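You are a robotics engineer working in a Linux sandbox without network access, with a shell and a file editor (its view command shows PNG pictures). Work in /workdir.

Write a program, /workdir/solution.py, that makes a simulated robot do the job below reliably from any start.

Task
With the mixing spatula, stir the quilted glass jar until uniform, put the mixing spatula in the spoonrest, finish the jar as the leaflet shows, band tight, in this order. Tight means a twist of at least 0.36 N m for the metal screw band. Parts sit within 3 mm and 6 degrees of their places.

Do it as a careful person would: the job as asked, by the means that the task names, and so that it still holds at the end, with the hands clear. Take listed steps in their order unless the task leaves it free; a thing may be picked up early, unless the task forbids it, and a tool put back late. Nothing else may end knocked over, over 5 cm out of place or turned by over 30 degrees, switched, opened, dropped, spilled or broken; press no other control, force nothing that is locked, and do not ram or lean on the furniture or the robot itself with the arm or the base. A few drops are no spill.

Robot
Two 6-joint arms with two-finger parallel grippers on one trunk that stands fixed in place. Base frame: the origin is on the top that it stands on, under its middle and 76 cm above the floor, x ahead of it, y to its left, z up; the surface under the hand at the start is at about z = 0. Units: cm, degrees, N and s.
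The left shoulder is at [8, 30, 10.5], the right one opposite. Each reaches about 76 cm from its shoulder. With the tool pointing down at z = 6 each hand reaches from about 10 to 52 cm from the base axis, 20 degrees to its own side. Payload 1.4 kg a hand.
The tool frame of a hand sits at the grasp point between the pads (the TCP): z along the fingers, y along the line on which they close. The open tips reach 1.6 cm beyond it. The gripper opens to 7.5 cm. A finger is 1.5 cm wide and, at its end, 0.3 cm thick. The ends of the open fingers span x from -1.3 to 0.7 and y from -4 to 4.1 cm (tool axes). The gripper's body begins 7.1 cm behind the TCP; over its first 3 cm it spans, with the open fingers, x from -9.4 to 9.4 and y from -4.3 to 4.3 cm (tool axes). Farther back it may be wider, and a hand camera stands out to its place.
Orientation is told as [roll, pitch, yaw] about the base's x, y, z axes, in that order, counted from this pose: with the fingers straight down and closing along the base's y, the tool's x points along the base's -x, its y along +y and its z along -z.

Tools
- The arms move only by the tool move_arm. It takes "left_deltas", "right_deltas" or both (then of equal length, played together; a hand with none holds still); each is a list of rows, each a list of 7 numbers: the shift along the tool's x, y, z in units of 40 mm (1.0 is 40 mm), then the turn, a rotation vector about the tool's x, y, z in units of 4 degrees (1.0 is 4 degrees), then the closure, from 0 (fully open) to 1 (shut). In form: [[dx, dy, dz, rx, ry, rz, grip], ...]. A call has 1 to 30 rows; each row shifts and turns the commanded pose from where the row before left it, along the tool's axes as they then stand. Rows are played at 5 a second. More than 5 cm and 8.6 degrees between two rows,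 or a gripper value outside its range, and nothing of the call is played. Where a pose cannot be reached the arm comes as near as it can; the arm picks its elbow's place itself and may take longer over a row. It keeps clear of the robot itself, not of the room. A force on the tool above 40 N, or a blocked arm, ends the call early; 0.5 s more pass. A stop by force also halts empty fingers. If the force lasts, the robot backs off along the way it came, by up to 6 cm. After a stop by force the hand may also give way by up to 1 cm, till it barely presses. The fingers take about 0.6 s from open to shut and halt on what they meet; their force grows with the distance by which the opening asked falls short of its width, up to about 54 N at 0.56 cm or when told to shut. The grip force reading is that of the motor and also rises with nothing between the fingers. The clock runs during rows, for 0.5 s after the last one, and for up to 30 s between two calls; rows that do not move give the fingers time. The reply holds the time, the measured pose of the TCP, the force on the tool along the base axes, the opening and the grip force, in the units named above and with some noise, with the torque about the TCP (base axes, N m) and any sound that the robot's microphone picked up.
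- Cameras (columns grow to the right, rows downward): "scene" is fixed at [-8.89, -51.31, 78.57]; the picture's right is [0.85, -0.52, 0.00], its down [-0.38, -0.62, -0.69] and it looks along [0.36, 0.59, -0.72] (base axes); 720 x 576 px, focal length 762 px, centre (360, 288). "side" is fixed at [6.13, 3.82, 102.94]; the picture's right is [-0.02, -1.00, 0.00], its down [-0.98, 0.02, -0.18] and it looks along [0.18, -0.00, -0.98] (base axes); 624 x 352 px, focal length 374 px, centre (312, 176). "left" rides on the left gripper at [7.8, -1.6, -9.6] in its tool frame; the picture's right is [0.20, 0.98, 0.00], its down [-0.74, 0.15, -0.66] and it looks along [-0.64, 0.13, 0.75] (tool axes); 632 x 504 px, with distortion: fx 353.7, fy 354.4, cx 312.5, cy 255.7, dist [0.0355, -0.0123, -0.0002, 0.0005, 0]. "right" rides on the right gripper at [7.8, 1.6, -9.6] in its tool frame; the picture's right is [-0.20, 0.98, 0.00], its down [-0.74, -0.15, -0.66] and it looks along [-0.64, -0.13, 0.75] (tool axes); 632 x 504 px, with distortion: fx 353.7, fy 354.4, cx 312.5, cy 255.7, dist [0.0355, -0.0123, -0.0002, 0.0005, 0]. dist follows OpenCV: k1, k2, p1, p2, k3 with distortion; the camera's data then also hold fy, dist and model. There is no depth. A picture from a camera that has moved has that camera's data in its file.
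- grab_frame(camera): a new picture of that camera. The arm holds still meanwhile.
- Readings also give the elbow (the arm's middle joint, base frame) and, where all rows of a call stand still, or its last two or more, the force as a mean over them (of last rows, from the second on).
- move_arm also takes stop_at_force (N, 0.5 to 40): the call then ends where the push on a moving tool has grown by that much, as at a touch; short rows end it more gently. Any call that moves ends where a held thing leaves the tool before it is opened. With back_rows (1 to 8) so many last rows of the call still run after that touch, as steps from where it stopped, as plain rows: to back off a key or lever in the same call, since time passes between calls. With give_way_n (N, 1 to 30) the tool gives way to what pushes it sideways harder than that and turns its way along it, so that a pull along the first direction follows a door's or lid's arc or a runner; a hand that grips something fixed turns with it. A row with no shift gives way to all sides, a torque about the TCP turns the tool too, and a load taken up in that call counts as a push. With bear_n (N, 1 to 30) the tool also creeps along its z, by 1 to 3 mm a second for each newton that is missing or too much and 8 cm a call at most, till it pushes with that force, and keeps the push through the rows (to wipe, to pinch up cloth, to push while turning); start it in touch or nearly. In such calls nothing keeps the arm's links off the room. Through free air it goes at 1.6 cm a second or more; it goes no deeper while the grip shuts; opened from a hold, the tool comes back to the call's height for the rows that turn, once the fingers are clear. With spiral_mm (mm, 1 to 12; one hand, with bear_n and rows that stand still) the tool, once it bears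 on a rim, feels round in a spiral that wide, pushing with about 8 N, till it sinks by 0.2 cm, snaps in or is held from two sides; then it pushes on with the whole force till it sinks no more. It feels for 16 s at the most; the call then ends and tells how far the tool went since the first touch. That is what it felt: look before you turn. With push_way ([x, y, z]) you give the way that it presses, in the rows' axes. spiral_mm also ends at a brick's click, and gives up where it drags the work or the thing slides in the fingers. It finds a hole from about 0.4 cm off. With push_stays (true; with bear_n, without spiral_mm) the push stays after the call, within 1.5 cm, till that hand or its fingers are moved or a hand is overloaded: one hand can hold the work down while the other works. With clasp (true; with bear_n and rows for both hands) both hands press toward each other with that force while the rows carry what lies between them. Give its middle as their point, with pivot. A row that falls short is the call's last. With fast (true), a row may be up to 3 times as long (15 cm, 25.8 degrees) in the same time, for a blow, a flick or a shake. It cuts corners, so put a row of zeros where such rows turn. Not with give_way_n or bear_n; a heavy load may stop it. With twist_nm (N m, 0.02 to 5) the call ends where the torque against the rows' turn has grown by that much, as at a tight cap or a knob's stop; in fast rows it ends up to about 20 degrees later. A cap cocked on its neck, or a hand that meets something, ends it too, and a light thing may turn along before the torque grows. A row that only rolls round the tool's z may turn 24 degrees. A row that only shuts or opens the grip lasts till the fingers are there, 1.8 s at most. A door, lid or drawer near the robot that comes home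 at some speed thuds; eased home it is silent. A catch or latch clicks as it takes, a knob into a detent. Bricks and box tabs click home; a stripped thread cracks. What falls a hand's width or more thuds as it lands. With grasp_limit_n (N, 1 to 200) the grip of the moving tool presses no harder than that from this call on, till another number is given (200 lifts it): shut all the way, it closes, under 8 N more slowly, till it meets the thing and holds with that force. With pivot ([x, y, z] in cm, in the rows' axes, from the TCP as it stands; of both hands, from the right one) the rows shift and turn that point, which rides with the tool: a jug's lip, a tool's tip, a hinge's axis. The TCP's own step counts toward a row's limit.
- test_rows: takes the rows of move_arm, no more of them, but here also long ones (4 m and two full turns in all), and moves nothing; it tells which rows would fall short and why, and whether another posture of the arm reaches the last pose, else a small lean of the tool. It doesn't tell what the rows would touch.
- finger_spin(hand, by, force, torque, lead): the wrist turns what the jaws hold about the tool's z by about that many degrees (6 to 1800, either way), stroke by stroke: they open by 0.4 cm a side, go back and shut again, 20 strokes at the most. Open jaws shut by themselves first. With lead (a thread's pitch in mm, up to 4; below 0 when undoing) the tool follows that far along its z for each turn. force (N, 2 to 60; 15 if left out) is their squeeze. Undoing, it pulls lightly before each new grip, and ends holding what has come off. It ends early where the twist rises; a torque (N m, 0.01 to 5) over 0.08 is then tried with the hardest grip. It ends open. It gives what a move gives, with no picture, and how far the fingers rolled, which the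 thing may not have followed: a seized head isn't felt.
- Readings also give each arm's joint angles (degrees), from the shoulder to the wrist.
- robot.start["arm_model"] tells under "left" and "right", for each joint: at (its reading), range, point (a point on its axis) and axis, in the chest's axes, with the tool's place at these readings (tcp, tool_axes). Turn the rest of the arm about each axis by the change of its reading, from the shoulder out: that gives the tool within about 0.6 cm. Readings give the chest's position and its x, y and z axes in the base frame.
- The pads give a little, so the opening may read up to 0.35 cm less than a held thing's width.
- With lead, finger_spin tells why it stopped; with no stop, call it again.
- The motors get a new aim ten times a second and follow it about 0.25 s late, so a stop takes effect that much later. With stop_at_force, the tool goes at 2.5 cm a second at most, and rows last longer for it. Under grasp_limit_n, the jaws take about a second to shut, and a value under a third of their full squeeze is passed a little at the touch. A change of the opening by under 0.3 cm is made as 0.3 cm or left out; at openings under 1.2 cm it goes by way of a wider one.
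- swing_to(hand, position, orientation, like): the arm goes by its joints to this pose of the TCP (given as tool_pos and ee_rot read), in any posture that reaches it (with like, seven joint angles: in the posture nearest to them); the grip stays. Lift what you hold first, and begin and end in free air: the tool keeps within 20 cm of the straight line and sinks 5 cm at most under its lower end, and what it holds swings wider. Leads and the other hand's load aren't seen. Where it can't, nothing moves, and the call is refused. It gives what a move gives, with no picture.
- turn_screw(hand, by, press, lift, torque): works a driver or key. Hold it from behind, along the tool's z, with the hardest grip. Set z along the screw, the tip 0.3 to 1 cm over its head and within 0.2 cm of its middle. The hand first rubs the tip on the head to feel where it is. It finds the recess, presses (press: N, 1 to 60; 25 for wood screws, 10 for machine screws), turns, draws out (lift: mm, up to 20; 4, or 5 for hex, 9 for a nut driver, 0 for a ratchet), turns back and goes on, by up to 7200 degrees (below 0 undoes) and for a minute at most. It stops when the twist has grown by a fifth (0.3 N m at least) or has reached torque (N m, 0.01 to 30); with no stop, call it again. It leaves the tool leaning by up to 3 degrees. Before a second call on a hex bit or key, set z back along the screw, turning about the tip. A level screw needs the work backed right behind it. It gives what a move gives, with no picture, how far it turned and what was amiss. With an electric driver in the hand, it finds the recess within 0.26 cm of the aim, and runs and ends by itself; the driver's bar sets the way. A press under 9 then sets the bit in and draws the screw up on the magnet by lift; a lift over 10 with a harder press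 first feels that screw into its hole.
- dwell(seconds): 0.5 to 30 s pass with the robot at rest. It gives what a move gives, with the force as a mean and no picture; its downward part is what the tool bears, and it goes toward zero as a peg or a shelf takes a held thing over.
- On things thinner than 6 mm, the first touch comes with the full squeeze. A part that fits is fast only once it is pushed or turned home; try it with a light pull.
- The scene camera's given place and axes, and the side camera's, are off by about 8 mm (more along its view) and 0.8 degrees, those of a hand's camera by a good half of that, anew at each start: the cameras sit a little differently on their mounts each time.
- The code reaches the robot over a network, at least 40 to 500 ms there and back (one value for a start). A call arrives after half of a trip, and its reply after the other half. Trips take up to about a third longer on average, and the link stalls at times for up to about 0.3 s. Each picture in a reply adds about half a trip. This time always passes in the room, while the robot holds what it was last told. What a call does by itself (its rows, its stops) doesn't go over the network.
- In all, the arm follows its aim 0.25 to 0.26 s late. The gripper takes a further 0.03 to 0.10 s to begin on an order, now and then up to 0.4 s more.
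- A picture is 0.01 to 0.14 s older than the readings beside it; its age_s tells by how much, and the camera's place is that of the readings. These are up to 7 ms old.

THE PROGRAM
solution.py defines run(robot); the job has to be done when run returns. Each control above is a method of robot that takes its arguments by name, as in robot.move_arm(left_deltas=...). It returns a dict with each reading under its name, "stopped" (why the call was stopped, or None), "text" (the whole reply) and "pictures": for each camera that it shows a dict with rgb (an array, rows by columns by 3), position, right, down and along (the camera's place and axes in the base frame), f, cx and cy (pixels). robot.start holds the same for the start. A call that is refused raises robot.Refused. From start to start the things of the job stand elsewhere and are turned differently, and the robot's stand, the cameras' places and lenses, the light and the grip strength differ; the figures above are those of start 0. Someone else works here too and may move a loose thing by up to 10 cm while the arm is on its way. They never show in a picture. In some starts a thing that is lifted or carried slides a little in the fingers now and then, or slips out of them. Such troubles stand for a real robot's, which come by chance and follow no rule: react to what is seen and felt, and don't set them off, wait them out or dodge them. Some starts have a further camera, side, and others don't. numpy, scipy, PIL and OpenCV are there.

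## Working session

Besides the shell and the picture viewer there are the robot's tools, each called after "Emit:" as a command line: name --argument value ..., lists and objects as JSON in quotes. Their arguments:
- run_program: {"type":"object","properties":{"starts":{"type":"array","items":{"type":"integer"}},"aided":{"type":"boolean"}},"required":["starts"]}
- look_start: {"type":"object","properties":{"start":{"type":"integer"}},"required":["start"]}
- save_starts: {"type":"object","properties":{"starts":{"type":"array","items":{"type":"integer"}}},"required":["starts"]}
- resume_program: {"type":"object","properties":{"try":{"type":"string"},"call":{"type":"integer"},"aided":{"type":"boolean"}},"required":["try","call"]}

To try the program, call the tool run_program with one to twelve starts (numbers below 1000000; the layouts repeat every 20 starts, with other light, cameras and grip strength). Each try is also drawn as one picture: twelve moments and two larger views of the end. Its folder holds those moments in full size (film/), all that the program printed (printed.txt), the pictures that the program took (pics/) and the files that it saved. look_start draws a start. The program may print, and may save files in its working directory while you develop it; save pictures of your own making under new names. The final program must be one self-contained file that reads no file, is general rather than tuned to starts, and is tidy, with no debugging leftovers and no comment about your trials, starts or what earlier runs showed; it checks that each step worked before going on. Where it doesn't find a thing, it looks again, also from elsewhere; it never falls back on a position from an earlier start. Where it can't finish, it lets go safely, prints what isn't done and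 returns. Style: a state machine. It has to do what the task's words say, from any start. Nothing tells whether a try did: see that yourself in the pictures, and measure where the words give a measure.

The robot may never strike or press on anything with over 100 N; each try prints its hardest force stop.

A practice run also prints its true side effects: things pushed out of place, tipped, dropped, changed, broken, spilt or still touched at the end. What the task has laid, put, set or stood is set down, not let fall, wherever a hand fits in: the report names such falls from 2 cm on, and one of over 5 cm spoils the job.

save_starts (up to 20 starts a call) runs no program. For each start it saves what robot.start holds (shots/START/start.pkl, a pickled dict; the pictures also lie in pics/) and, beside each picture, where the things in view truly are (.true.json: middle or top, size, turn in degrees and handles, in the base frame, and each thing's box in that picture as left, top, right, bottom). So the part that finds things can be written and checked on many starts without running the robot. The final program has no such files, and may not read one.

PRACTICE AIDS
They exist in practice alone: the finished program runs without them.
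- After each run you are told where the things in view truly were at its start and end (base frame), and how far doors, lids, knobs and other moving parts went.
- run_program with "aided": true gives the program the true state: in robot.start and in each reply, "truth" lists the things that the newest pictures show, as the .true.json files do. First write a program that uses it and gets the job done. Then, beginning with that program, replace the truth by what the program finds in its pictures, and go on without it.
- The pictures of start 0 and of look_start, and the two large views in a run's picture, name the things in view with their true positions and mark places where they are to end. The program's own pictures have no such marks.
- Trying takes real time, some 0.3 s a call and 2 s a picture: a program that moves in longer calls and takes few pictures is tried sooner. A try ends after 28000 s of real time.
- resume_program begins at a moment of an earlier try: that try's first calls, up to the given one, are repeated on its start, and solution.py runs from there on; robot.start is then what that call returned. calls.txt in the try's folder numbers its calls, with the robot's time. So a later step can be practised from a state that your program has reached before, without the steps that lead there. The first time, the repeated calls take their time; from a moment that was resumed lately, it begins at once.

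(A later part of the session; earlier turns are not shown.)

```bash
cd /workdir && cat src/a_geom.py src/b_arm.py
```

```text
"""Stir a sugar scrub, then close and dress its jar as the leaflet shows.

Units are cm, degrees, N and N m. A pose is a 4 x 4 matrix in the base frame.
"""
import itertools

import cv2
import numpy as np
from scipy import ndimage
from scipy.optimize import least_squares
from scipy.spatial.transform import Rotation

X, Y, Z = np.eye(3)
DOWN = np.diag([-1.0, 1.0, -1.0])


class StepFailed(Exception):
    """A step did not work; the state machine may try it again."""


def require(condition, complaint):
    if not condition:
        raise StepFailed(complaint)


# ---------------------------------------------------------------- geometry

def unit(v):
    v = np.asarray(v, float)
    return v / np.maximum(np.linalg.norm(v, axis=-1, keepdims=True), 1e-12)


def turn(vector):
    """Rotation matrix of a rotation vector."""
    return cv2.Rodrigues(np.radians(np.asarray(vector, float)))[0]


def turn_vector(matrix):
    return Rotation.from_matrix(matrix[:3, :3]).as_rotvec(degrees=True)


def pose(position=(0, 0, 0), rotation=np.eye(3)):
    result = np.eye(4)
    result[:3, :3], result[:3, 3] = rotation, position
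    return result


def inverse(frame):
    return pose(-frame[:3, :3].T @ frame[:3, 3], frame[:3, :3].T)


def apply(frame, points):
    return np.asarray(points, float) @ frame[:3, :3].T + frame[:3, 3]


def shifted(frame, shift):
    return pose(frame[:3, 3] + shift, frame[:3, :3])


def level(position, yaw=0.0):
    """Pose of a thing that stands upright."""
    return pose(position, turn(yaw * Z))


def hand_turn(yaw, lean=0.0):
    """Tool rotation: fingers down, leant forward by lean, then turned by yaw."""
    return turn(yaw * Z) @ turn(-lean * Y) @ DOWN


def heading(v):
    return np.degrees(np.arctan2(v[1], v[0]))


def direction(yaw):
    return turn(yaw * Z) @ X


def wrap(angle):
    return (angle + 180) % 360 - 180


def tilt_of(frame):
    return np.degrees(np.arccos(np.clip(frame[2, 2], -1, 1)))


def yaw_of(frame):
    return heading(frame[:3, 0])


def apart(a, b):
    """Level distance between two poses."""
    return np.linalg.norm(a[:2, 3] - b[:2, 3])


def gap(a, b):
    """Distance and angle between two poses."""
    return (np.linalg.norm(a[:3, 3] - b[:3, 3]),
            np.linalg.norm(turn_vector(a[:3, :3].T @ b[:3, :3])))


def blend(a, b, share):
    twist = turn_vector(a[:3, :3].T @ b[:3, :3])
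    return pose(a[:3, 3] + share * (b[:3, 3] - a[:3, 3]), a[:3, :3] @ turn(share * twist))


# ---------------------------------------------------------------- the robot

JOINTS = [0, 1, 3, 4, 5, 6]          # the readings also list a joint that cannot move
FULL_OPENING = 7.5
FRICTION = np.array([0.28, 0.62, 0.42, 0.42, 0.48, 0.45])   # how far a joint trails its aim
FLEX = np.array([0, 0.04, 0.04, 0.45, 0.6, 0.6])            # sag per N m of weight
PLAY = np.array([0.13, 0.025, 0.01, 0.01, 0.03, 0.035])     # slack behind each motor
STIFFNESS = np.array([80, 80, 80, 10, 10, 10])              # N m per radian
SWIVEL, SHOULDER, WRIST = np.array([[1, 0, 0, 0, 0, 0], [0, 1, 0, 0, 0, 0], [0, 0, 0, 1, 1, 1]])
LINK_MASSES = np.array([0, 1.4, 1.0, 0.46, 0.35, 0.6])
HAND_CENTRE = (-3.4, 0, -10)
TIP = 1.55 * Z                       # the point between the fingers' ends
FINGERTIPS = np.array([[0.4, -4.0, 1.64], [0.4, 4.0, 1.64]])
FINGER = np.array([[0.7, 0, 1.6], [-0.6, 0, 1.5], [-4.5, 0, -4.1], [-9, 0, -6.5], [1.2, 0, -5.7],
                   [0.7, 0.35, 1.6], [0.9, 0.9, -1.0], [1.4, 2.8, -5.7], [1.4, 2.8, -7.2]])
PALM = np.array(list(itertools.product((-10.3, -6, -2, 1.5), (-4.3, 0, 4.3), (-7, -8.7))))
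CAMERA_BODY = np.array(list(itertools.product((-1.4, 1.4), (-1.4, 1.4), (-2.6, 0.2))))
HEADROOM = 12.0                      # hands travel above this height
MAST_ROOM = 7.0                      # and this far from the robot's own mast
PARKED = np.array([0, -20, 105, 70, 90, 0.0])


class Chain:
    """Kinematics of one arm."""

    def __init__(self, start, side):
        model = start["arm_model"][side]
        chest = pose(start["chest position"], np.array(start["chest axes"]).T)
        self.home = np.array(model["at"])[JOINTS]
        self.low, self.high = np.array(model["range"])[JOINTS].T
        self.points = apply(chest, np.array(model["point"])[JOINTS])
        self.axes = unit(np.array(model["axis"])[JOINTS] @ chest[:3, :3].T)
        axes = Rotation.from_matrix(chest[:3, :3] @ np.array(model["tool_axes"]).T).as_matrix()
        self.tool = pose(apply(chest, model["tcp"]), axes)

    def frames(self, joints):
        """Tool pose, and a point on and the direction of each joint's axis."""
        rotation, shift = np.eye(3), np.zeros(3)
        points, axes = [], []
        for point, axis, angle in zip(self.points, self.axes, joints - self.home):
            points.append(rotation @ point + shift)
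            axes.append(rotation @ axis)
            rotation = rotation @ turn(axis * angle)
            shift = points[-1] - rotation @ point
        return pose(shift, rotation) @ self.tool, np.array(points), np.array(axes)

    def forward(self, joints):
        return self.frames(joints)[0]

    def solve(self, goal, seed):
        """Joint angles near seed for a tool pose, whatever their limits, or None."""
        joints = np.array(seed, float)
        for _ in range(60):
            tool, points, axes = self.frames(joints)
            twist = cv2.Rodrigues(goal[:3, :3] @ tool[:3, :3].T)[0].ravel()
            error = np.r_[goal[:3, 3] - tool[:3, 3], 15 * twist]
            if np.linalg.norm(error) < 1e-3:
                return joints
            jacobian = np.vstack([np.cross(axes, tool[:3, 3] - points).T, 15 * axes.T])
            step = np.degrees(np.linalg.solve(jacobian.T @ jacobian + 0.1 * np.eye(6),
                                              jacobian.T @ error))
            joints += step * min(1, 20 / np.abs(step).max())
        return None

    def margin(self, joints):
        """Distance to the nearest joint limit."""
        if joints is None:
            return -np.inf
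        return np.minimum(joints - self.low, self.high - joints).min()

    def sag(self, joints):
        """How far the links' weight bends each joint beyond its reading."""
        tool, points, axes = self.frames(joints)
        centres = np.vstack([(points[:4] + points[1:5]) / 2, points[5], apply(tool, HAND_CENTRE)])
        weights = np.outer(LINK_MASSES, -0.0981 * Z)
        torques = [np.cross(centres[j:] - points[j], weights[j:]).sum(0) @ axes[j]
                   for j in range(6)]
        return FLEX * torques


class View:
    """A picture with the pose of its camera."""

    def __init__(self, picture, camera):
        self.rgb = np.ascontiguousarray(picture["rgb"], np.uint8)
        self.grey = cv2.cvtColor(self.rgb, cv2.COLOR_RGB2GRAY)
        self.focal = np.array([picture["f"], picture.get("fy", picture["f"])], float)
        self.centre = np.array([picture["cx"], picture["cy"]], float)
        self.distortion = np.array(picture.get("dist", np.zeros(5)), float)
        self.camera = camera
        self.joints = self.tool = self.opening = None

    def project(self, points):
        local = apply(inverse(self.camera), points)
        xy = np.clip(local[..., :2] / np.maximum(local[..., 2:], 0.01), -30, 30)
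        r2 = np.minimum((xy * xy).sum(-1, keepdims=True), 2)
        k1, k2 = self.distortion[:2]
        return xy * (1 + k1 * r2 + k2 * r2 * r2) * self.focal + self.centre

    def local_rays(self, pixels):
        """Unit directions of pixels in the camera's own axes."""
        raw = (np.asarray(pixels, float).reshape(-1, 1, 2) - self.centre) / self.focal
        xy = cv2.undistortPoints(raw, np.eye(3), self.distortion).reshape(-1, 2)
        return unit(np.c_[xy, np.ones(len(xy))])


def stated_camera(picture):
    axes = np.array([picture["right"], picture["down"], picture["along"]], float).T
    return pose(picture["position"], Rotation.from_matrix(axes).as_matrix())


def tips_at(position, rotation):
    """The tool pose with the fingers' ends at a position."""
    return pose(position, rotation) @ pose(-TIP)


class Arm:
    """One arm, steered in true (calibrated) poses, with its joints' friction fed forward."""

    def __init__(self, rig, side):
        start = rig.robot.start
        self.rig, self.side = rig, side
        self.chain = Chain(start, side)
        self.base = self.chain.points[0]
        self.stated_mount = inverse(self.chain.tool) @ stated_camera(start["pictures"][side])
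        self.mount, self.offsets, self.support = self.stated_mount, np.zeros(6), 0
        self.joints = self.goal = self.chain.home      # read and wanted joint angles
        self.lead = np.zeros(6)                        # the motors' aim is goal + lead
        self.slack = np.zeros(6)
        self.aim = None                                # the commanded pose, where known
        self.push, self.push_point = 0.0, TIP          # a downward push, and where it acts
        self.closure = 0.0
        self.held, self.hold = None, np.eye(4)         # what it grips, and its pose in the hand
        self.askew = False                             # whether that needs a new grip
        self.note(start)

    def note(self, reply):
        """Take in the readings of a reply."""
        def reading(name):
            return np.array(reply[f"{self.side}_{name}"], float)

        rotation = Rotation.from_euler("xyz", reading("ee_rot"), degrees=True).as_matrix() @ DOWN
        coarse = reading("joint angles")[JOINTS]
        fine = self.chain.solve(pose(reading("tool_pos"), rotation), coarse)
        joints = coarse if fine is None else fine
        self.slack = np.clip(self.slack + joints - self.joints, -PLAY, PLAY)
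        self.joints = joints
        self.force = reading("mean force" if f"{self.side}_mean force" in reply else "wrist_force")
        self.torque = reading("wrist_torque")
        self.opening = float(reading("grip_width"))

    def true_pose(self, joints):
        return self.chain.forward(joints + self.chain.sag(joints) + self.offsets)

    @property
    def pose(self):
        return self.true_pose(self.joints - self.slack)

    @property
    def target(self):
        return self.true_pose(self.goal)

    def joints_for(self, tool, seed=None):
        """Readings at which the hand truly has this pose, or None."""
        if seed is None:
            swivel = heading(tool[:3, 3] - self.base) * self.chain.axes[0, 2]
            seed = np.array([swivel, 15, 90, 55, 90, 0])
        joints = self.chain.solve(tool, seed + self.offsets)
        if joints is None:
            return None
        joints[5] = wrap(joints[5])
        return joints - self.offsets - self.chain.sag(joints)

    def posture(self, tool, seed=None):
        """Readings for a pose; where the wrist cannot bend so far, the hand leans a little."""
        axis = np.cross(direction(self.bearing_of(tool)), Z)
        for lean in np.arange(0, 15, 0.5):
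            joints = self.joints_for(tips_at(apply(tool, TIP), turn(lean * axis) @ tool[:3, :3]), seed)
            if joints is not None and joints[3] < self.chain.high[3] - 1:
                break
        require(self.chain.margin(joints) >= 0,
                f"the {self.side} hand cannot reach {tool[:3, 3].round(1)}")
        return joints

    def bearing_of(self, frame):
        return heading(frame[:3, 3] - self.base)

    def margin(self, *tools):
        """Least room to a joint limit over a run of poses."""
        least, joints = np.inf, None
        for tool in tools:
            joints = self.joints_for(tool, joints)
            least = min(least, self.chain.margin(joints))
        return least

    def may_go(self, *tools):
        """Whether the robot lets the hand through these poses; it keeps it off its own body."""
        if self.aim is None:
            self.play([], still=1)
        aims = [self.aim] + [self.chain.forward(self.joints_for(tool)) for tool in tools]
        steps = [inverse(a) @ b for a, b in zip(aims, aims[1:])]
        rows = [np.r_[step[:3, 3] / 4, turn_vector(step) / 4, self.closure].tolist() for step in steps]
        reply = self.rig.robot.test_rows(**{f"{self.side}_deltas": rows})
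        return "robot's body" not in reply["text"]

    def anchor(self):
        """Give the motors an aim that is known again: where the arm stands."""
        joints = np.clip(self.joints, self.chain.low + 1, self.chain.high - 1)
        tool = self.chain.forward(joints)
        angles = Rotation.from_matrix(tool[:3, :3] @ DOWN).as_euler("xyz", degrees=True)
        try:
            self.rig.call("swing_to", hand=self.side, position=tool[:3, 3].tolist(),
                          orientation=angles.tolist(), like=np.insert(joints, 2, 0).tolist())
            self.aim = tool
        except self.rig.robot.Refused:
            self.aim = None
        self.goal, self.lead, self.push = joints, np.zeros(6), 0.0

    def play(self, path, still=0, **options):
        """Run through joint angles, one row each, then stand for some rows."""
        if self.aim is None:
            self.anchor()
        if self.aim is None:
            self.aim = self.chain.forward(self.goal)
        path = list(path) + [path[-1] if len(path) else self.goal] * still
        for first in range(0, len(path), 30):
            rows = []
            for goal in path[first:first + 30]:
                lead = self.lead + 5 * (goal - self.goal)
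                reach = FRICTION + PLAY
                lead = np.clip(lead, np.minimum(self.lead, -reach), np.maximum(self.lead, reach))
                self.slack = np.clip(self.slack + goal - self.goal, -PLAY, PLAY)
                self.joints = self.joints + goal - self.goal
                rows.append(self.row(goal, lead))
            self.send(rows, **options)

    def row(self, goal, lead):
        """The row to a new aim. The robot rounds rows, so the rest is carried over."""
        torques = self.levers(goal, self.push_point) @ Z * -self.push / 100
        aim = np.clip(goal + lead + np.degrees(torques / STIFFNESS),
                      self.chain.low + 0.3, self.chain.high - 0.3)
        self.goal, self.lead = goal, lead
        step = inverse(self.aim) @ self.chain.forward(aim)
        shift, twist = step[:3, 3].round(2), turn_vector(step).round(2)
        self.aim = self.aim @ pose(shift, turn(twist))
        return [*(shift / 4).tolist(), *(twist / 4).tolist(), self.closure]

    def send(self, rows, **options):
        try:
            reply = self.rig.call("move_arm", **{f"{self.side}_deltas": rows}, **options)
        except self.rig.robot.Refused as refusal:
            self.anchor()
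            raise StepFailed(f"a move of the {self.side} arm was refused: {refusal}")
        stopped = reply["stopped"] or any("out of reach" in key for key in reply)
        if stopped:
            self.anchor()
        if self.held and self.opening < 0.4 * self.held.width:
            lost, self.held = self.held, None
            raise StepFailed(f"the {lost.name} slipped out of the hand")
        require(not stopped, f"the {self.side} arm stopped: {reply['stopped'] or 'out of reach'}")

    def swing(self, *postures, pace=1.0, still=0):
        """Go through postures on straight lines in joint space."""
        path, last = [], self.goal
        for posture in np.array(postures, float):
            samples = [self.chain.forward(q) for q in np.linspace(last, posture, 9)]
            length, angle = 8 * np.max([gap(a, b) for a, b in zip(samples, samples[1:])], 0)
            count = int(max(length / 2.8, angle / 6, np.abs(posture - last).max() / 8) / pace) + 1
            path += list(np.linspace(last, posture, count + 1)[1:])
            last = posture
        self.play(path, still)

    def outline(self, opening):
        """Points on the surface of the hand, in the tool's frame."""
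        finger = FINGER + Y * opening / 2
        finger = np.array([(a + b) / 2 for a, b in itertools.combinations_with_replacement(finger, 2)])
        return np.vstack([finger, finger * (1, -1, 1), PALM, apply(self.mount, CAMERA_BODY)])

    def raised(self, joints):
        """A posture nearby in which the hand and its load are clear of all that stands."""
        points = self.outline(FULL_OPENING * (1 - self.closure))
        if self.held:
            points = np.vstack([points, apply(self.hold, self.held.corners())])
        for _ in range(40):
            tool = self.true_pose(joints)
            x, y, z = apply(tool, points).T
            low, close = z.min() < HEADROOM, np.hypot(x, y).min() < MAST_ROOM
            if not (low or close):
                break
            moved = self.joints_for(shifted(tool, 0.6 * (Z if low else X)), joints)
            joints = moved if self.chain.margin(moved) > 2 else joints - (SHOULDER if low else SWIVEL)
        return joints

    def travel(self, posture, still=1):
        """Go to a posture over all that stands on the table."""
        way = [self.raised(joints) for joints in np.linspace(self.goal, posture, 10)]
        self.swing(*way, posture, still=still)

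    def follow(self, tools, still=0):
        """Run through tool poses, one row each."""
        path = [self.goal]
        for tool in tools:
            path.append(self.posture(tool, path[-1]))
        self.play(path[1:], still)

    def move(self, *tools, speed=10.0, still=0):
        """Go through tool poses on straight lines, at speed cm a second."""
        path, last = [], self.target
        for tool in tools:
            length, angle = gap(last, tool)
            count = int(max(5 * length / speed, angle / min(6, 2 + speed / 2))) + 1
            path += [blend(last, tool, (k + 1) / count) for k in range(count)]
            last = tool
        self.follow(path, still)

    def shift(self, by, speed=6.0, still=0):
        self.move(shifted(self.target, by), speed=speed, still=still)

    def settle(self, tool, point=TIP, within=0.05, tries=8):
        """Bring a point of the tool exactly over its place at the given pose.

        Only the wrist moves. It backs off and comes again each time, since a
        sticking joint does not follow a small change of its aim.
        """
        wanted, overshoot = apply(tool, point), np.zeros(6)
        for count in range(tries):
            error = (wanted - apply(self.pose, point))[:2]
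            if np.linalg.norm(error) < within * (1 + count / 12):
                break
            levers = np.radians(self.levers(self.joints, point))[3:, :2]
            change = np.linalg.solve(levers @ levers.T + 0.002 * np.eye(3), levers @ error)
            goal = self.joints + np.r_[0, 0, 0, np.clip(change, -2, 2)]
            back, forth = -WRIST * (FRICTION + 0.6), WRIST * (0.8 * FRICTION - overshoot)
            self.send([self.row(goal, lead) for lead in (back, back, forth)])
            overshoot += (self.joints - goal) / (count + 2)
        self.goal, self.lead = self.joints, self.goal + self.lead - self.joints

    def dip(self, depth, point=TIP):
        """Lower a point of the tool by the shoulder alone; the other joints stay stuck."""
        angle = -depth / np.radians(self.levers(self.joints, point))[1, 2]
        goals = np.linspace(self.joints, self.joints + SHOULDER * angle, int(depth / 0.2) + 3)
        self.send([self.row(goal, SHOULDER * FRICTION) for goal in [*goals, goals[-1], goals[-1]]])
        self.goal = self.joints

    def land(self, tool, height, point=TIP, within=0.07):
        """Come down exactly on a pose from a height over it; tells how much too high it ends."""
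        joints = self.posture(tool, self.goal)
        above = self.true_pose(joints + SHOULDER * height / np.radians(self.levers(joints, point))[1, 2])
        self.move(above, speed=4)
        self.settle(above, point, within)
        self.dip(max(0, apply(self.pose, point)[2] - apply(tool, point)[2]), point)
        return apply(self.pose, point)[2] - apply(tool, point)[2]

    def press(self, force, point=TIP):
        """Bear straight down on what a point of the tool touches."""
        self.push_point = point
        rows = []
        for self.push in np.linspace(self.push, force, int(abs(force - self.push) / 4) + 2):
            rows.append(self.row(self.goal, self.lead))
        self.send(rows + [self.row(self.goal, self.lead) for _ in range(3)])

    def levers(self, joints, point):
        """How a point of the tool moves for a radian of each joint."""
        tool, points, axes = self.chain.frames(joints + self.offsets)
        return np.cross(axes, apply(tool, point) - points)

    def preset(self, width=FULL_OPENING):
        """Give the fingers an opening during the next move."""
        self.closure, self.held = float(np.clip(1 - width / FULL_OPENING, 0, 1)), None

    def open(self, width=FULL_OPENING):
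        self.preset(width)
        self.play([], still=2)

    def shut(self, force):
        self.closure = 1.0
        self.play([], still=4, grasp_limit_n=force)

    def one_sided(self, widths, finger, **options):
        """Run through openings while the finger on that side (1 or -1) stays where it is."""
        start, rows = self.target @ pose(finger * Y * FULL_OPENING * (1 - self.closure) / 2), []
        for width in widths:
            self.preset(width)
            goal = self.posture(start @ pose(-finger * Y * width / 2), self.goal)
            rows.append(self.row(goal, np.clip(self.lead + 5 * (goal - self.goal), -FRICTION, FRICTION)))
        self.send(rows, **options)

    def look(self):
        picture = self.rig.robot.grab_frame(camera=self.side)["pictures"][self.side]
        view = View(picture, self.pose @ self.mount)
        view.tool, view.opening = self.pose, self.opening
        view.joints = self.joints - self.slack + self.chain.sag(self.joints)
        return view


class Rig:
    """The robot with its two arms."""

    def __init__(self, robot):
        self.robot = robot
        self.left, self.right = Arm(self, "left"), Arm(self, "right")

    def call(self, name, **arguments):
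        reply = getattr(self.robot, name)(**arguments)
        self.left.note(reply)
        self.right.note(reply)
        return reply

    def feel(self):
        """Take force readings at rest."""
        self.call("dwell", seconds=0.6)
```

```bash
cd /workdir && cat src/c_calib.py src/d_vision.py
```

```text
# ---------------------------------------------------------------- calibration

def fingertip_pixels(views, mount):
    """Where the open fingertips show; the rest blurs away in the mean of the views."""
    mean = np.mean([view.grey / np.percentile(view.grey, 75) for view in views], 0)
    local = apply(inverse(mount), FINGERTIPS)
    found = []
    for guess in local[:, :2] / local[:, 2:] * views[0].focal + views[0].centre:
        left, top = (guess - (75, 65)).astype(int)
        patch = cv2.resize(mean[top:top + 170, left:left + 150], None, fx=4, fy=4,
                           interpolation=cv2.INTER_CUBIC)
        dark = patch < 0.55 * np.percentile(patch, 5) + 0.45 * np.percentile(patch, 70)
        dark = cv2.morphologyEx(dark.astype(np.uint8), cv2.MORPH_OPEN, np.ones((5, 5), np.uint8))
        _, labels, stats, _ = cv2.connectedComponentsWithStats(dark)
        rows, columns = np.nonzero(labels == 1 + stats[1:, cv2.CC_STAT_AREA].argmax())
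        end = rows < rows.min() + 12
        found.append((np.array([columns[end].mean(), rows[end].mean()]) - 1.5) / 4 + (left, top))
    return np.array(found)


def matched_rays(views):
    """Features seen in two views: both views' numbers and both rays."""
    sift = cv2.SIFT_create(1800, contrastThreshold=0.015, enable_precise_upscale=True)
    features = []
    for view in views:
        keys, codes = sift.detectAndCompute(view.grey, None)
        if len(keys) < 10:
            features.append(None)
            continue
        features.append((view.local_rays([key.pt for key in keys]),
                         np.sqrt(codes / codes.sum(1, keepdims=True)),
                         np.array([key.size for key in keys])))
    matches = []
    for a, b in itertools.combinations(range(len(views)), 2):
        if features[a] is None or features[b] is None:
            continue
        (rays_a, codes_a, sizes_a), (rays_b, codes_b, sizes_b) = features[a], features[b]
        likeness = codes_a @ codes_b.T
        i, j = np.arange(len(codes_a)), likeness.argmax(1)
        best, mutual = likeness[i, j], likeness.argmax(0)[j] == i
        likeness[i, j] = -1
        keep = mutual & (1 - best < 0.6 * (1 - likeness.max(1)))
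        keep &= np.linalg.norm(rays_a - rays_b[j], axis=1) > 0.02
        blur = np.maximum(1, (sizes_a + sizes_b[j]) / 8)
        matches.append(np.c_[np.full(len(i), a), np.full(len(i), b), rays_a, rays_b[j], blur][keep])
    matches = np.vstack(matches)
    return (matches[:, 0].astype(int), matches[:, 1].astype(int),
            matches[:, 2:5], matches[:, 5:8], matches[:, 8])


def calibrate(arms, views_of):
    """Find each arm's joint offsets and camera mount from its own pictures.

    They are right when the rays to a feature meet from all views, and the
    fingertips show where the camera should see them.
    """
    views = [view for arm in arms for view in views_of[arm]]
    owners = [k for k, arm in enumerate(arms) for _ in views_of[arm]]
    first, second, rays_a, rays_b, blur = matched_rays(views)
    tips = [views_of[arm][0].local_rays(fingertip_pixels(views_of[arm], arm.stated_mount))
            for arm in arms]
    focal = views[0].focal[0]
    spread = np.r_[np.tile([3, 1, 1, 3, 3, 3, 0.6, 0.6, 0.6, 0.6, 0.6, 0.6], len(arms)),
                   np.tile([0.03, 0.03, 0.03, 0.07, 0.07, 0.07], len(views))]

    def unpack(x):
        per_arm, per_view = x[:12 * len(arms)].reshape(-1, 12), x[12 * len(arms):].reshape(-1, 6)
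        mounts = [arm.stated_mount @ pose(v[6:9], turn(v[9:])) for arm, v in zip(arms, per_arm)]
        return per_arm[:, :6], mounts, per_view

    def cameras(x):
        offsets, mounts, jitters = unpack(x)
        return np.array([arms[k].chain.forward(view.joints + offsets[k]) @ mounts[k]
                         @ pose(jitter[:3], turn(jitter[3:]))
                         for k, view, jitter in zip(owners, views, jitters)])

    def misses(x):
        frames = cameras(x)
        a = np.einsum("nij,nj->ni", frames[first, :3, :3], rays_a)
        b = np.einsum("nij,nj->ni", frames[second, :3, :3], rays_b)
        base = unit(frames[second, :3, 3] - frames[first, :3, 3])
        across_a, across_b = np.cross(base, a), np.cross(base, b)
        scale = np.sqrt((across_a ** 2).sum(1) + (across_b ** 2).sum(1))
        tip_misses = [unit(apply(inverse(mount), FINGERTIPS)) - seen
                      for mount, seen in zip(unpack(x)[1], tips)]
        return focal * np.r_[(across_a * b).sum(1) / scale / blur, np.ravel(tip_misses)]

    x = np.zeros(len(spread))
    for tolerance in (30, 15, 8, 4, 2, 1, 0.7, 0.5):
        miss = misses(x)
        jacobian = np.array([(misses(x + 0.01 * step) - miss) / 0.01 for step in np.diag(spread)]).T
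        step = np.zeros(len(x))
        for _ in range(6):
            weight = 1 / (1 + ((miss + jacobian @ step) / tolerance) ** 2) ** 2 / 0.3 ** 2
            weight[len(first):] = 1 / (0.5 ** 2 + (miss + jacobian @ step)[len(first):] ** 2 / 9)
            step = -np.linalg.solve(jacobian.T * weight @ jacobian + np.eye(len(x)),
                                    jacobian.T @ (weight * miss) + x / spread)
        x += step * spread
    agreeing = np.abs(misses(x)[:len(first)]) < 0.7
    offsets, mounts, _ = unpack(x)
    for k, arm in enumerate(arms):
        own = (np.array(owners)[first] == k) & (np.array(owners)[second] == k)
        arm.offsets, arm.mount, arm.support = offsets[k], mounts[k], (agreeing & own).sum()
    for k, view, camera in zip(owners, views, cameras(x)):
        view.camera, view.tool = camera, camera @ inverse(mounts[k])


# ---------------------------------------------------------------- measuring by edges

def clear_mask(view):
    """The part of a hand camera's picture that its own hand leaves free."""
    mask = np.zeros(view.grey.shape, np.uint8)
    mask[2:420, 2:-2] = 1
    for side in (-1, 1):
        corners = (FINGER + Y * view.opening / 2) * (1, side, 1)
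        hull = cv2.convexHull(view.project(apply(view.tool, corners)).round().astype(np.int32))
        cv2.fillPoly(mask, [hull], 0)
        cv2.polylines(mask, [hull], True, 0, 7)
    return mask


def sample(image, pixels, method=cv2.INTER_LINEAR):
    return cv2.remap(image, pixels.astype(np.float32), None, method)


class Circle:
    """A level circular edge; arc limits it to a range of angles from the viewer's side."""

    def __init__(self, radius, z, y=0.0, arc=(0, 180)):
        self.radius, self.centre, self.arc = radius, np.array([0, y, z]), arc

    def seen_from(self, eye):
        angles = np.linspace(-180, 180, int(14 + 18 * self.radius), endpoint=False)
        angles = angles[(np.abs(angles) >= self.arc[0]) & (np.abs(angles) <= self.arc[1])]
        angles = np.radians(angles + heading(eye - self.centre))
        outward = np.c_[np.cos(angles), np.sin(angles), 0 * angles]
        return self.centre + self.radius * outward, np.cross(Z, outward)


class Flanks:
    """The two sides of an upright cylinder or cone, from one (radius, z) to another."""

    def __init__(self, low, high, y=0.0):
        self.low, self.high, self.foot = np.array(low), np.array(high), Y * y

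    def seen_from(self, eye):
        eye = eye - self.foot
        slope = (self.high - self.low)[0] / (self.high - self.low)[1]
        radii, heights = np.linspace(self.low, self.high, int(3 + 4 * (self.high - self.low)[1])).T
        cosine = (radii + slope * (eye[2] - heights)) / np.hypot(*eye[:2])
        angles = np.arccos(np.clip(cosine, -1, 1))
        angles = np.r_[angles, -angles] + np.radians(heading(eye))
        outward = np.c_[np.cos(angles), np.sin(angles), 0 * angles]
        points = self.foot + outward * np.tile(radii, 2)[:, None] + np.outer(np.tile(heights, 2), Z)
        return points, unit(Z + slope * outward)


class Outline:
    """A chain of straight edges."""

    def __init__(self, corners):
        points, tangents = [], []
        for a, b in zip(np.array(corners, float), np.array(corners[1:], float)):
            count = int(3 * np.linalg.norm(b - a)) + 2
            points += list(np.linspace(a, b, 2 * count + 1)[1::2])
            tangents += [unit(b - a)] * count
        self.points, self.tangents = np.array(points), np.array(tangents)

    def seen_from(self, eye):
        return self.points, self.tangents


def edge_strips(edges, frame, view, offsets):
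    """Edge strength across each visible edge point, and how a change of pose moves the point."""
    eye = apply(inverse(frame), view.camera[:3, 3])
    points, tangents = (np.vstack(part) for part in zip(*(edge.seen_from(eye) for edge in edges)))
    pixels = view.project(apply(frame, points))
    along = unit(view.project(apply(frame, points + 0.01 * tangents)) - pixels)
    across = along[:, ::-1] * (1, -1)
    motions = [np.broadcast_to(axis, points.shape) for axis in (X, Y, Z)]
    motions += [np.radians(np.cross(axis, points)) for axis in (X, Y, Z)]
    slopes = np.array([((view.project(apply(frame, points + 0.01 * motion)) - pixels) * across).sum(1)
                       for motion in motions]).T / 0.01
    grid = pixels[:, None] + across[:, None] * offsets[:, None]
    image = cv2.GaussianBlur(np.log(view.rgb + np.float32(25)), (0, 0), 0.7)
    colours = np.mean([sample(image, grid + k * along[:, None]) for k in (-1.5, 0, 1.5)], 0)
    change = ndimage.gaussian_filter1d(colours, 1, axis=1, order=1) / (offsets[1] - offsets[0])
    lightness = change.mean(2, keepdims=True)
    strength = np.sqrt(lightness[..., 0] ** 2 + 4 * ((change - lightness) ** 2).sum(2))
    clear = sample(clear_mask(view), grid, cv2.INTER_NEAREST)
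    visible = clear[:, len(offsets) // 2] > 0
    return (strength * clear)[visible], slopes[visible]


def fit_edges(edges, guess, views, spread, seed=0):
    """The pose near guess at which a thing's edges lie on those in the pictures.

    spread is the doubt about its shifts and turns in its own axes. Also gives
    the share of its visible edge that was found.
    """
    spread, offsets = np.array(spread, float), np.arange(-40, 40.1, 0.5)
    random = np.random.default_rng(seed)
    frame, moved, share = guess, np.zeros(6), 0.0
    for width in (1.0, 0.2, 0.0):
        strips = [edge_strips(edges, frame, view, offsets) for view in views]
        strength, slopes = (np.vstack(part) for part in zip(*strips))
        if len(slopes) < 12:
            return guess, 0.0
        slopes = slopes * spread
        before, here, after = strength[:, :-2], strength[:, 1:-1], strength[:, 2:]
        peaks = (here > before) * (here >= after) * here ** 2 / (here ** 2 + 0.025 ** 2)
        places = offsets[1:-1] + 0.25 * (after - before) / np.maximum(2 * here - before - after, 1e-9)
        places = np.where(peaks > 0, places, 1e3)
        step = best_alignment(peaks, slopes, moved, width, random) if width else np.zeros(6)
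        rows = np.arange(len(slopes))
        for tolerance in (2, 1.5, 1, 1, 0.8, 0.8):
            votes = peaks * np.exp(-0.5 * ((places - (slopes @ step)[:, None]) / tolerance) ** 2)
            nearest, weight = places[rows, votes.argmax(1)], votes.max(1)
            step = np.linalg.solve(slopes.T * weight @ slopes + 2 * np.eye(6),
                                   slopes.T @ (weight * nearest) - 2 * moved)
        frame = frame @ pose((step * spread)[:3], turn((step * spread)[3:]))
        moved, share = moved + step, weight.mean()
    return frame, share


def best_alignment(peaks, slopes, moved, width, random):
    """Random search, from coarse to fine, for the step that puts most points on edges."""
    rows = np.unique(np.linspace(0, len(slopes) - 1, 260).astype(int))
    steps = width * random.normal(size=(4000, 6))
    scale = 1 / np.maximum(np.sqrt((slopes ** 2).mean(0)), 1e-6)
    for blur in (2.5, 1.8, 1.3, 1.0, 0.8):
        kernel = -0.5 * (np.arange(-12, 13) / 2 / blur) ** 2
        field = np.exp(ndimage.grey_dilation(np.log(peaks[rows] + 1e-6), structure=kernel[None]))
        columns = (2 * steps @ slopes[rows].T + field.shape[1] / 2).astype(int)
        scores = field[np.arange(len(rows)), columns.clip(0, field.shape[1] - 1)].mean(1)
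        scores -= 0.003 * ((steps + moved) ** 2).sum(1)
        best = steps[np.argsort(-scores)[:60]]
        noise = random.normal(size=(1500, 6)) * np.minimum(0.7 * blur * scale, 0.4)
        steps = np.vstack([best, np.repeat(best, 25, 0) + noise])
    return best[0]


# ---------------------------------------------------------------- finding things

PLAN_SCALE = 5                                       # pixels to the cm
PLAN = np.stack(np.meshgrid(np.arange(-4, 58, 1 / PLAN_SCALE), np.arange(-38, 46, 1 / PLAN_SCALE),
                            [0.0], indexing="ij"), -1)[:, :, 0]


class Plan:
    """All views laid onto one level plane, where only what lies at that height is sharp."""

    def __init__(self, views, z):
        points = PLAN + z * Z
        total = np.zeros(PLAN.shape[:2] + (6,), np.float32)
        for view in views:
            pixels = view.project(points)
            image = cv2.GaussianBlur(np.log(view.rgb + np.float32(25)), (0, 0), 1)
            mask = clear_mask(view)
            colour = sample(image - np.median(image[::4, ::4][mask[::4, ::4] > 0], 0), pixels)
            way = view.camera[:3, 3] - points
            weight = cv2.erode(sample(mask, pixels, cv2.INTER_NEAREST), np.ones((3, 3), np.uint8))
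            weight = weight * np.clip(30 * way[..., 2] / (way ** 2).sum(2) - 0.15, 0, 1)
            gx, gy = (cv2.Sobel(colour, cv2.CV_32F, *order) / 8 for order in ((0, 1), (1, 0)))
            power = (gx * gx + gy * gy).mean(2) + 0.05 ** 2
            layers = np.dstack([colour, (gx * gx - gy * gy).mean(2) / power,
                                (2 * gx * gy).mean(2) / power, np.ones_like(power)])
            total += weight[..., None] * layers
        layers = total / (total[..., 5:] + 0.3)
        red, green, blue, self.straight, self.slanted, _ = layers.transpose(2, 0, 1)
        self.light, self.warm = (red + green + blue) / 3, red - blue
        self.green = green - np.maximum(red, blue)
        self.yellow = np.minimum(red, green) - blue
        self.purple = np.minimum(red, blue) - green + (blue - red) / 4

    def ring(self, radius):
        """How well each point is the centre of a circular edge."""
        x, y = stamp_axes(radius + 1)
        weight = np.exp(-0.5 * ((np.hypot(x, y) - radius) / 0.12) ** 2)
        weight /= weight.sum() * (x * x + y * y + 1e-9)
        return np.maximum(0, stamped(self.straight, weight * (x * x - y * y))
                          + stamped(self.slanted, weight * 2 * x * y))


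def stamp_axes(reach, yaw=0.0):
    steps = np.arange(-int(reach * PLAN_SCALE), int(reach * PLAN_SCALE) + 1) / PLAN_SCALE
    x, y = np.meshgrid(steps, steps, indexing="ij")
    c, s, _ = direction(yaw)
    return c * x + s * y, c * y - s * x


def stamped(layer, stamp):
    return cv2.filter2D(np.float32(layer), -1, np.float32(stamp), borderType=cv2.BORDER_CONSTANT)


def around(layer, inner, outer):
    """Mean of a layer between two distances from each point."""
    distance = np.hypot(*stamp_axes(outer))
    inside = (distance >= inner) & (distance <= outer)
    return stamped(layer, inside / inside.sum())


def patch(layer, yaw, xs, ys):
    """Mean of a layer over a turned rectangle that goes with each point."""
    x, y = stamp_axes(np.hypot(np.abs(xs).max(), np.abs(ys).max()), yaw)
    inside = (x >= xs[0]) & (x <= xs[1]) & (y >= ys[0]) & (y <= ys[1])
    return stamped(layer, inside / inside.sum())


def degree(layer, full):
    return np.clip(layer / full, 0, 1)


class Survey:
    """Views of the table from many sides, in which things can be found."""

    def __init__(self, views):
        self.views, self.plans = views, {}

    def plan(self, z):
        z = round(2 * z) / 2
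        if z not in self.plans:
            self.plans[z] = Plan(self.views, z)
        return self.plans[z]

    def views_of(self, point, count=8):
        """The nearest views that show a point."""
        def distance(view):
            clear = sample(clear_mask(view), view.project([[point]]), cv2.INTER_NEAREST).item()
            return np.linalg.norm(view.camera[:3, 3] - point) + 100 * (1 - clear)

        return sorted(self.views, key=distance)[:count]

    def find(self, thing):
        """The likeliest pose of a thing, or None."""
        guesses = []
        for z, yaw in itertools.product(thing.heights, thing.yaws):
            likeness = thing.looks(self.plan(z + thing.top), yaw) * (PLAN[..., 0] < 51)
            place = PLAN.reshape(-1, 3)[likeness.argmax()] + z * Z
            guesses.append((likeness.max(), level(place, yaw)))
        found, best = None, 0.12
        for likeness, guess in sorted(guesses, key=lambda guess: -guess[0])[:3]:
            views = self.views_of(guess[:3, 3] + thing.top * Z)
            spread = (0.35, 0.35, 0.25, 0, 0, 4 * (len(thing.yaws) > 1))
            frame, share = fit_edges(thing.edges, guess, views, spread)
            if likeness * share > best:
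                found, best = frame, likeness * share
        return found

    def covered(self):
        """Points of the table that no view shows bare."""
        seen, bare = np.zeros((2,) + PLAN.shape[:2], int)
        for view in self.views:
            pixels = view.project(PLAN)
            clear = sample(clear_mask(view), pixels, cv2.INTER_NEAREST) > 0
            colour = sample(cv2.GaussianBlur(np.log(view.rgb + np.float32(25)), (0, 0), 1), pixels)
            colour -= np.median(colour[clear & (PLAN[..., 0] < 40)], 0)
            light = colour.mean(2)
            even = ndimage.morphological_gradient(light, 5) < 0.1
            seen += clear
            bare += clear & even & (np.abs(light) < 0.35) & (colour.std(2) < 0.03)
        cover = ndimage.binary_opening((seen > 0) & (bare == 0), np.ones((7, 7)))
        return PLAN[::PLAN_SCALE, ::PLAN_SCALE][cover[::PLAN_SCALE, ::PLAN_SCALE]]
```

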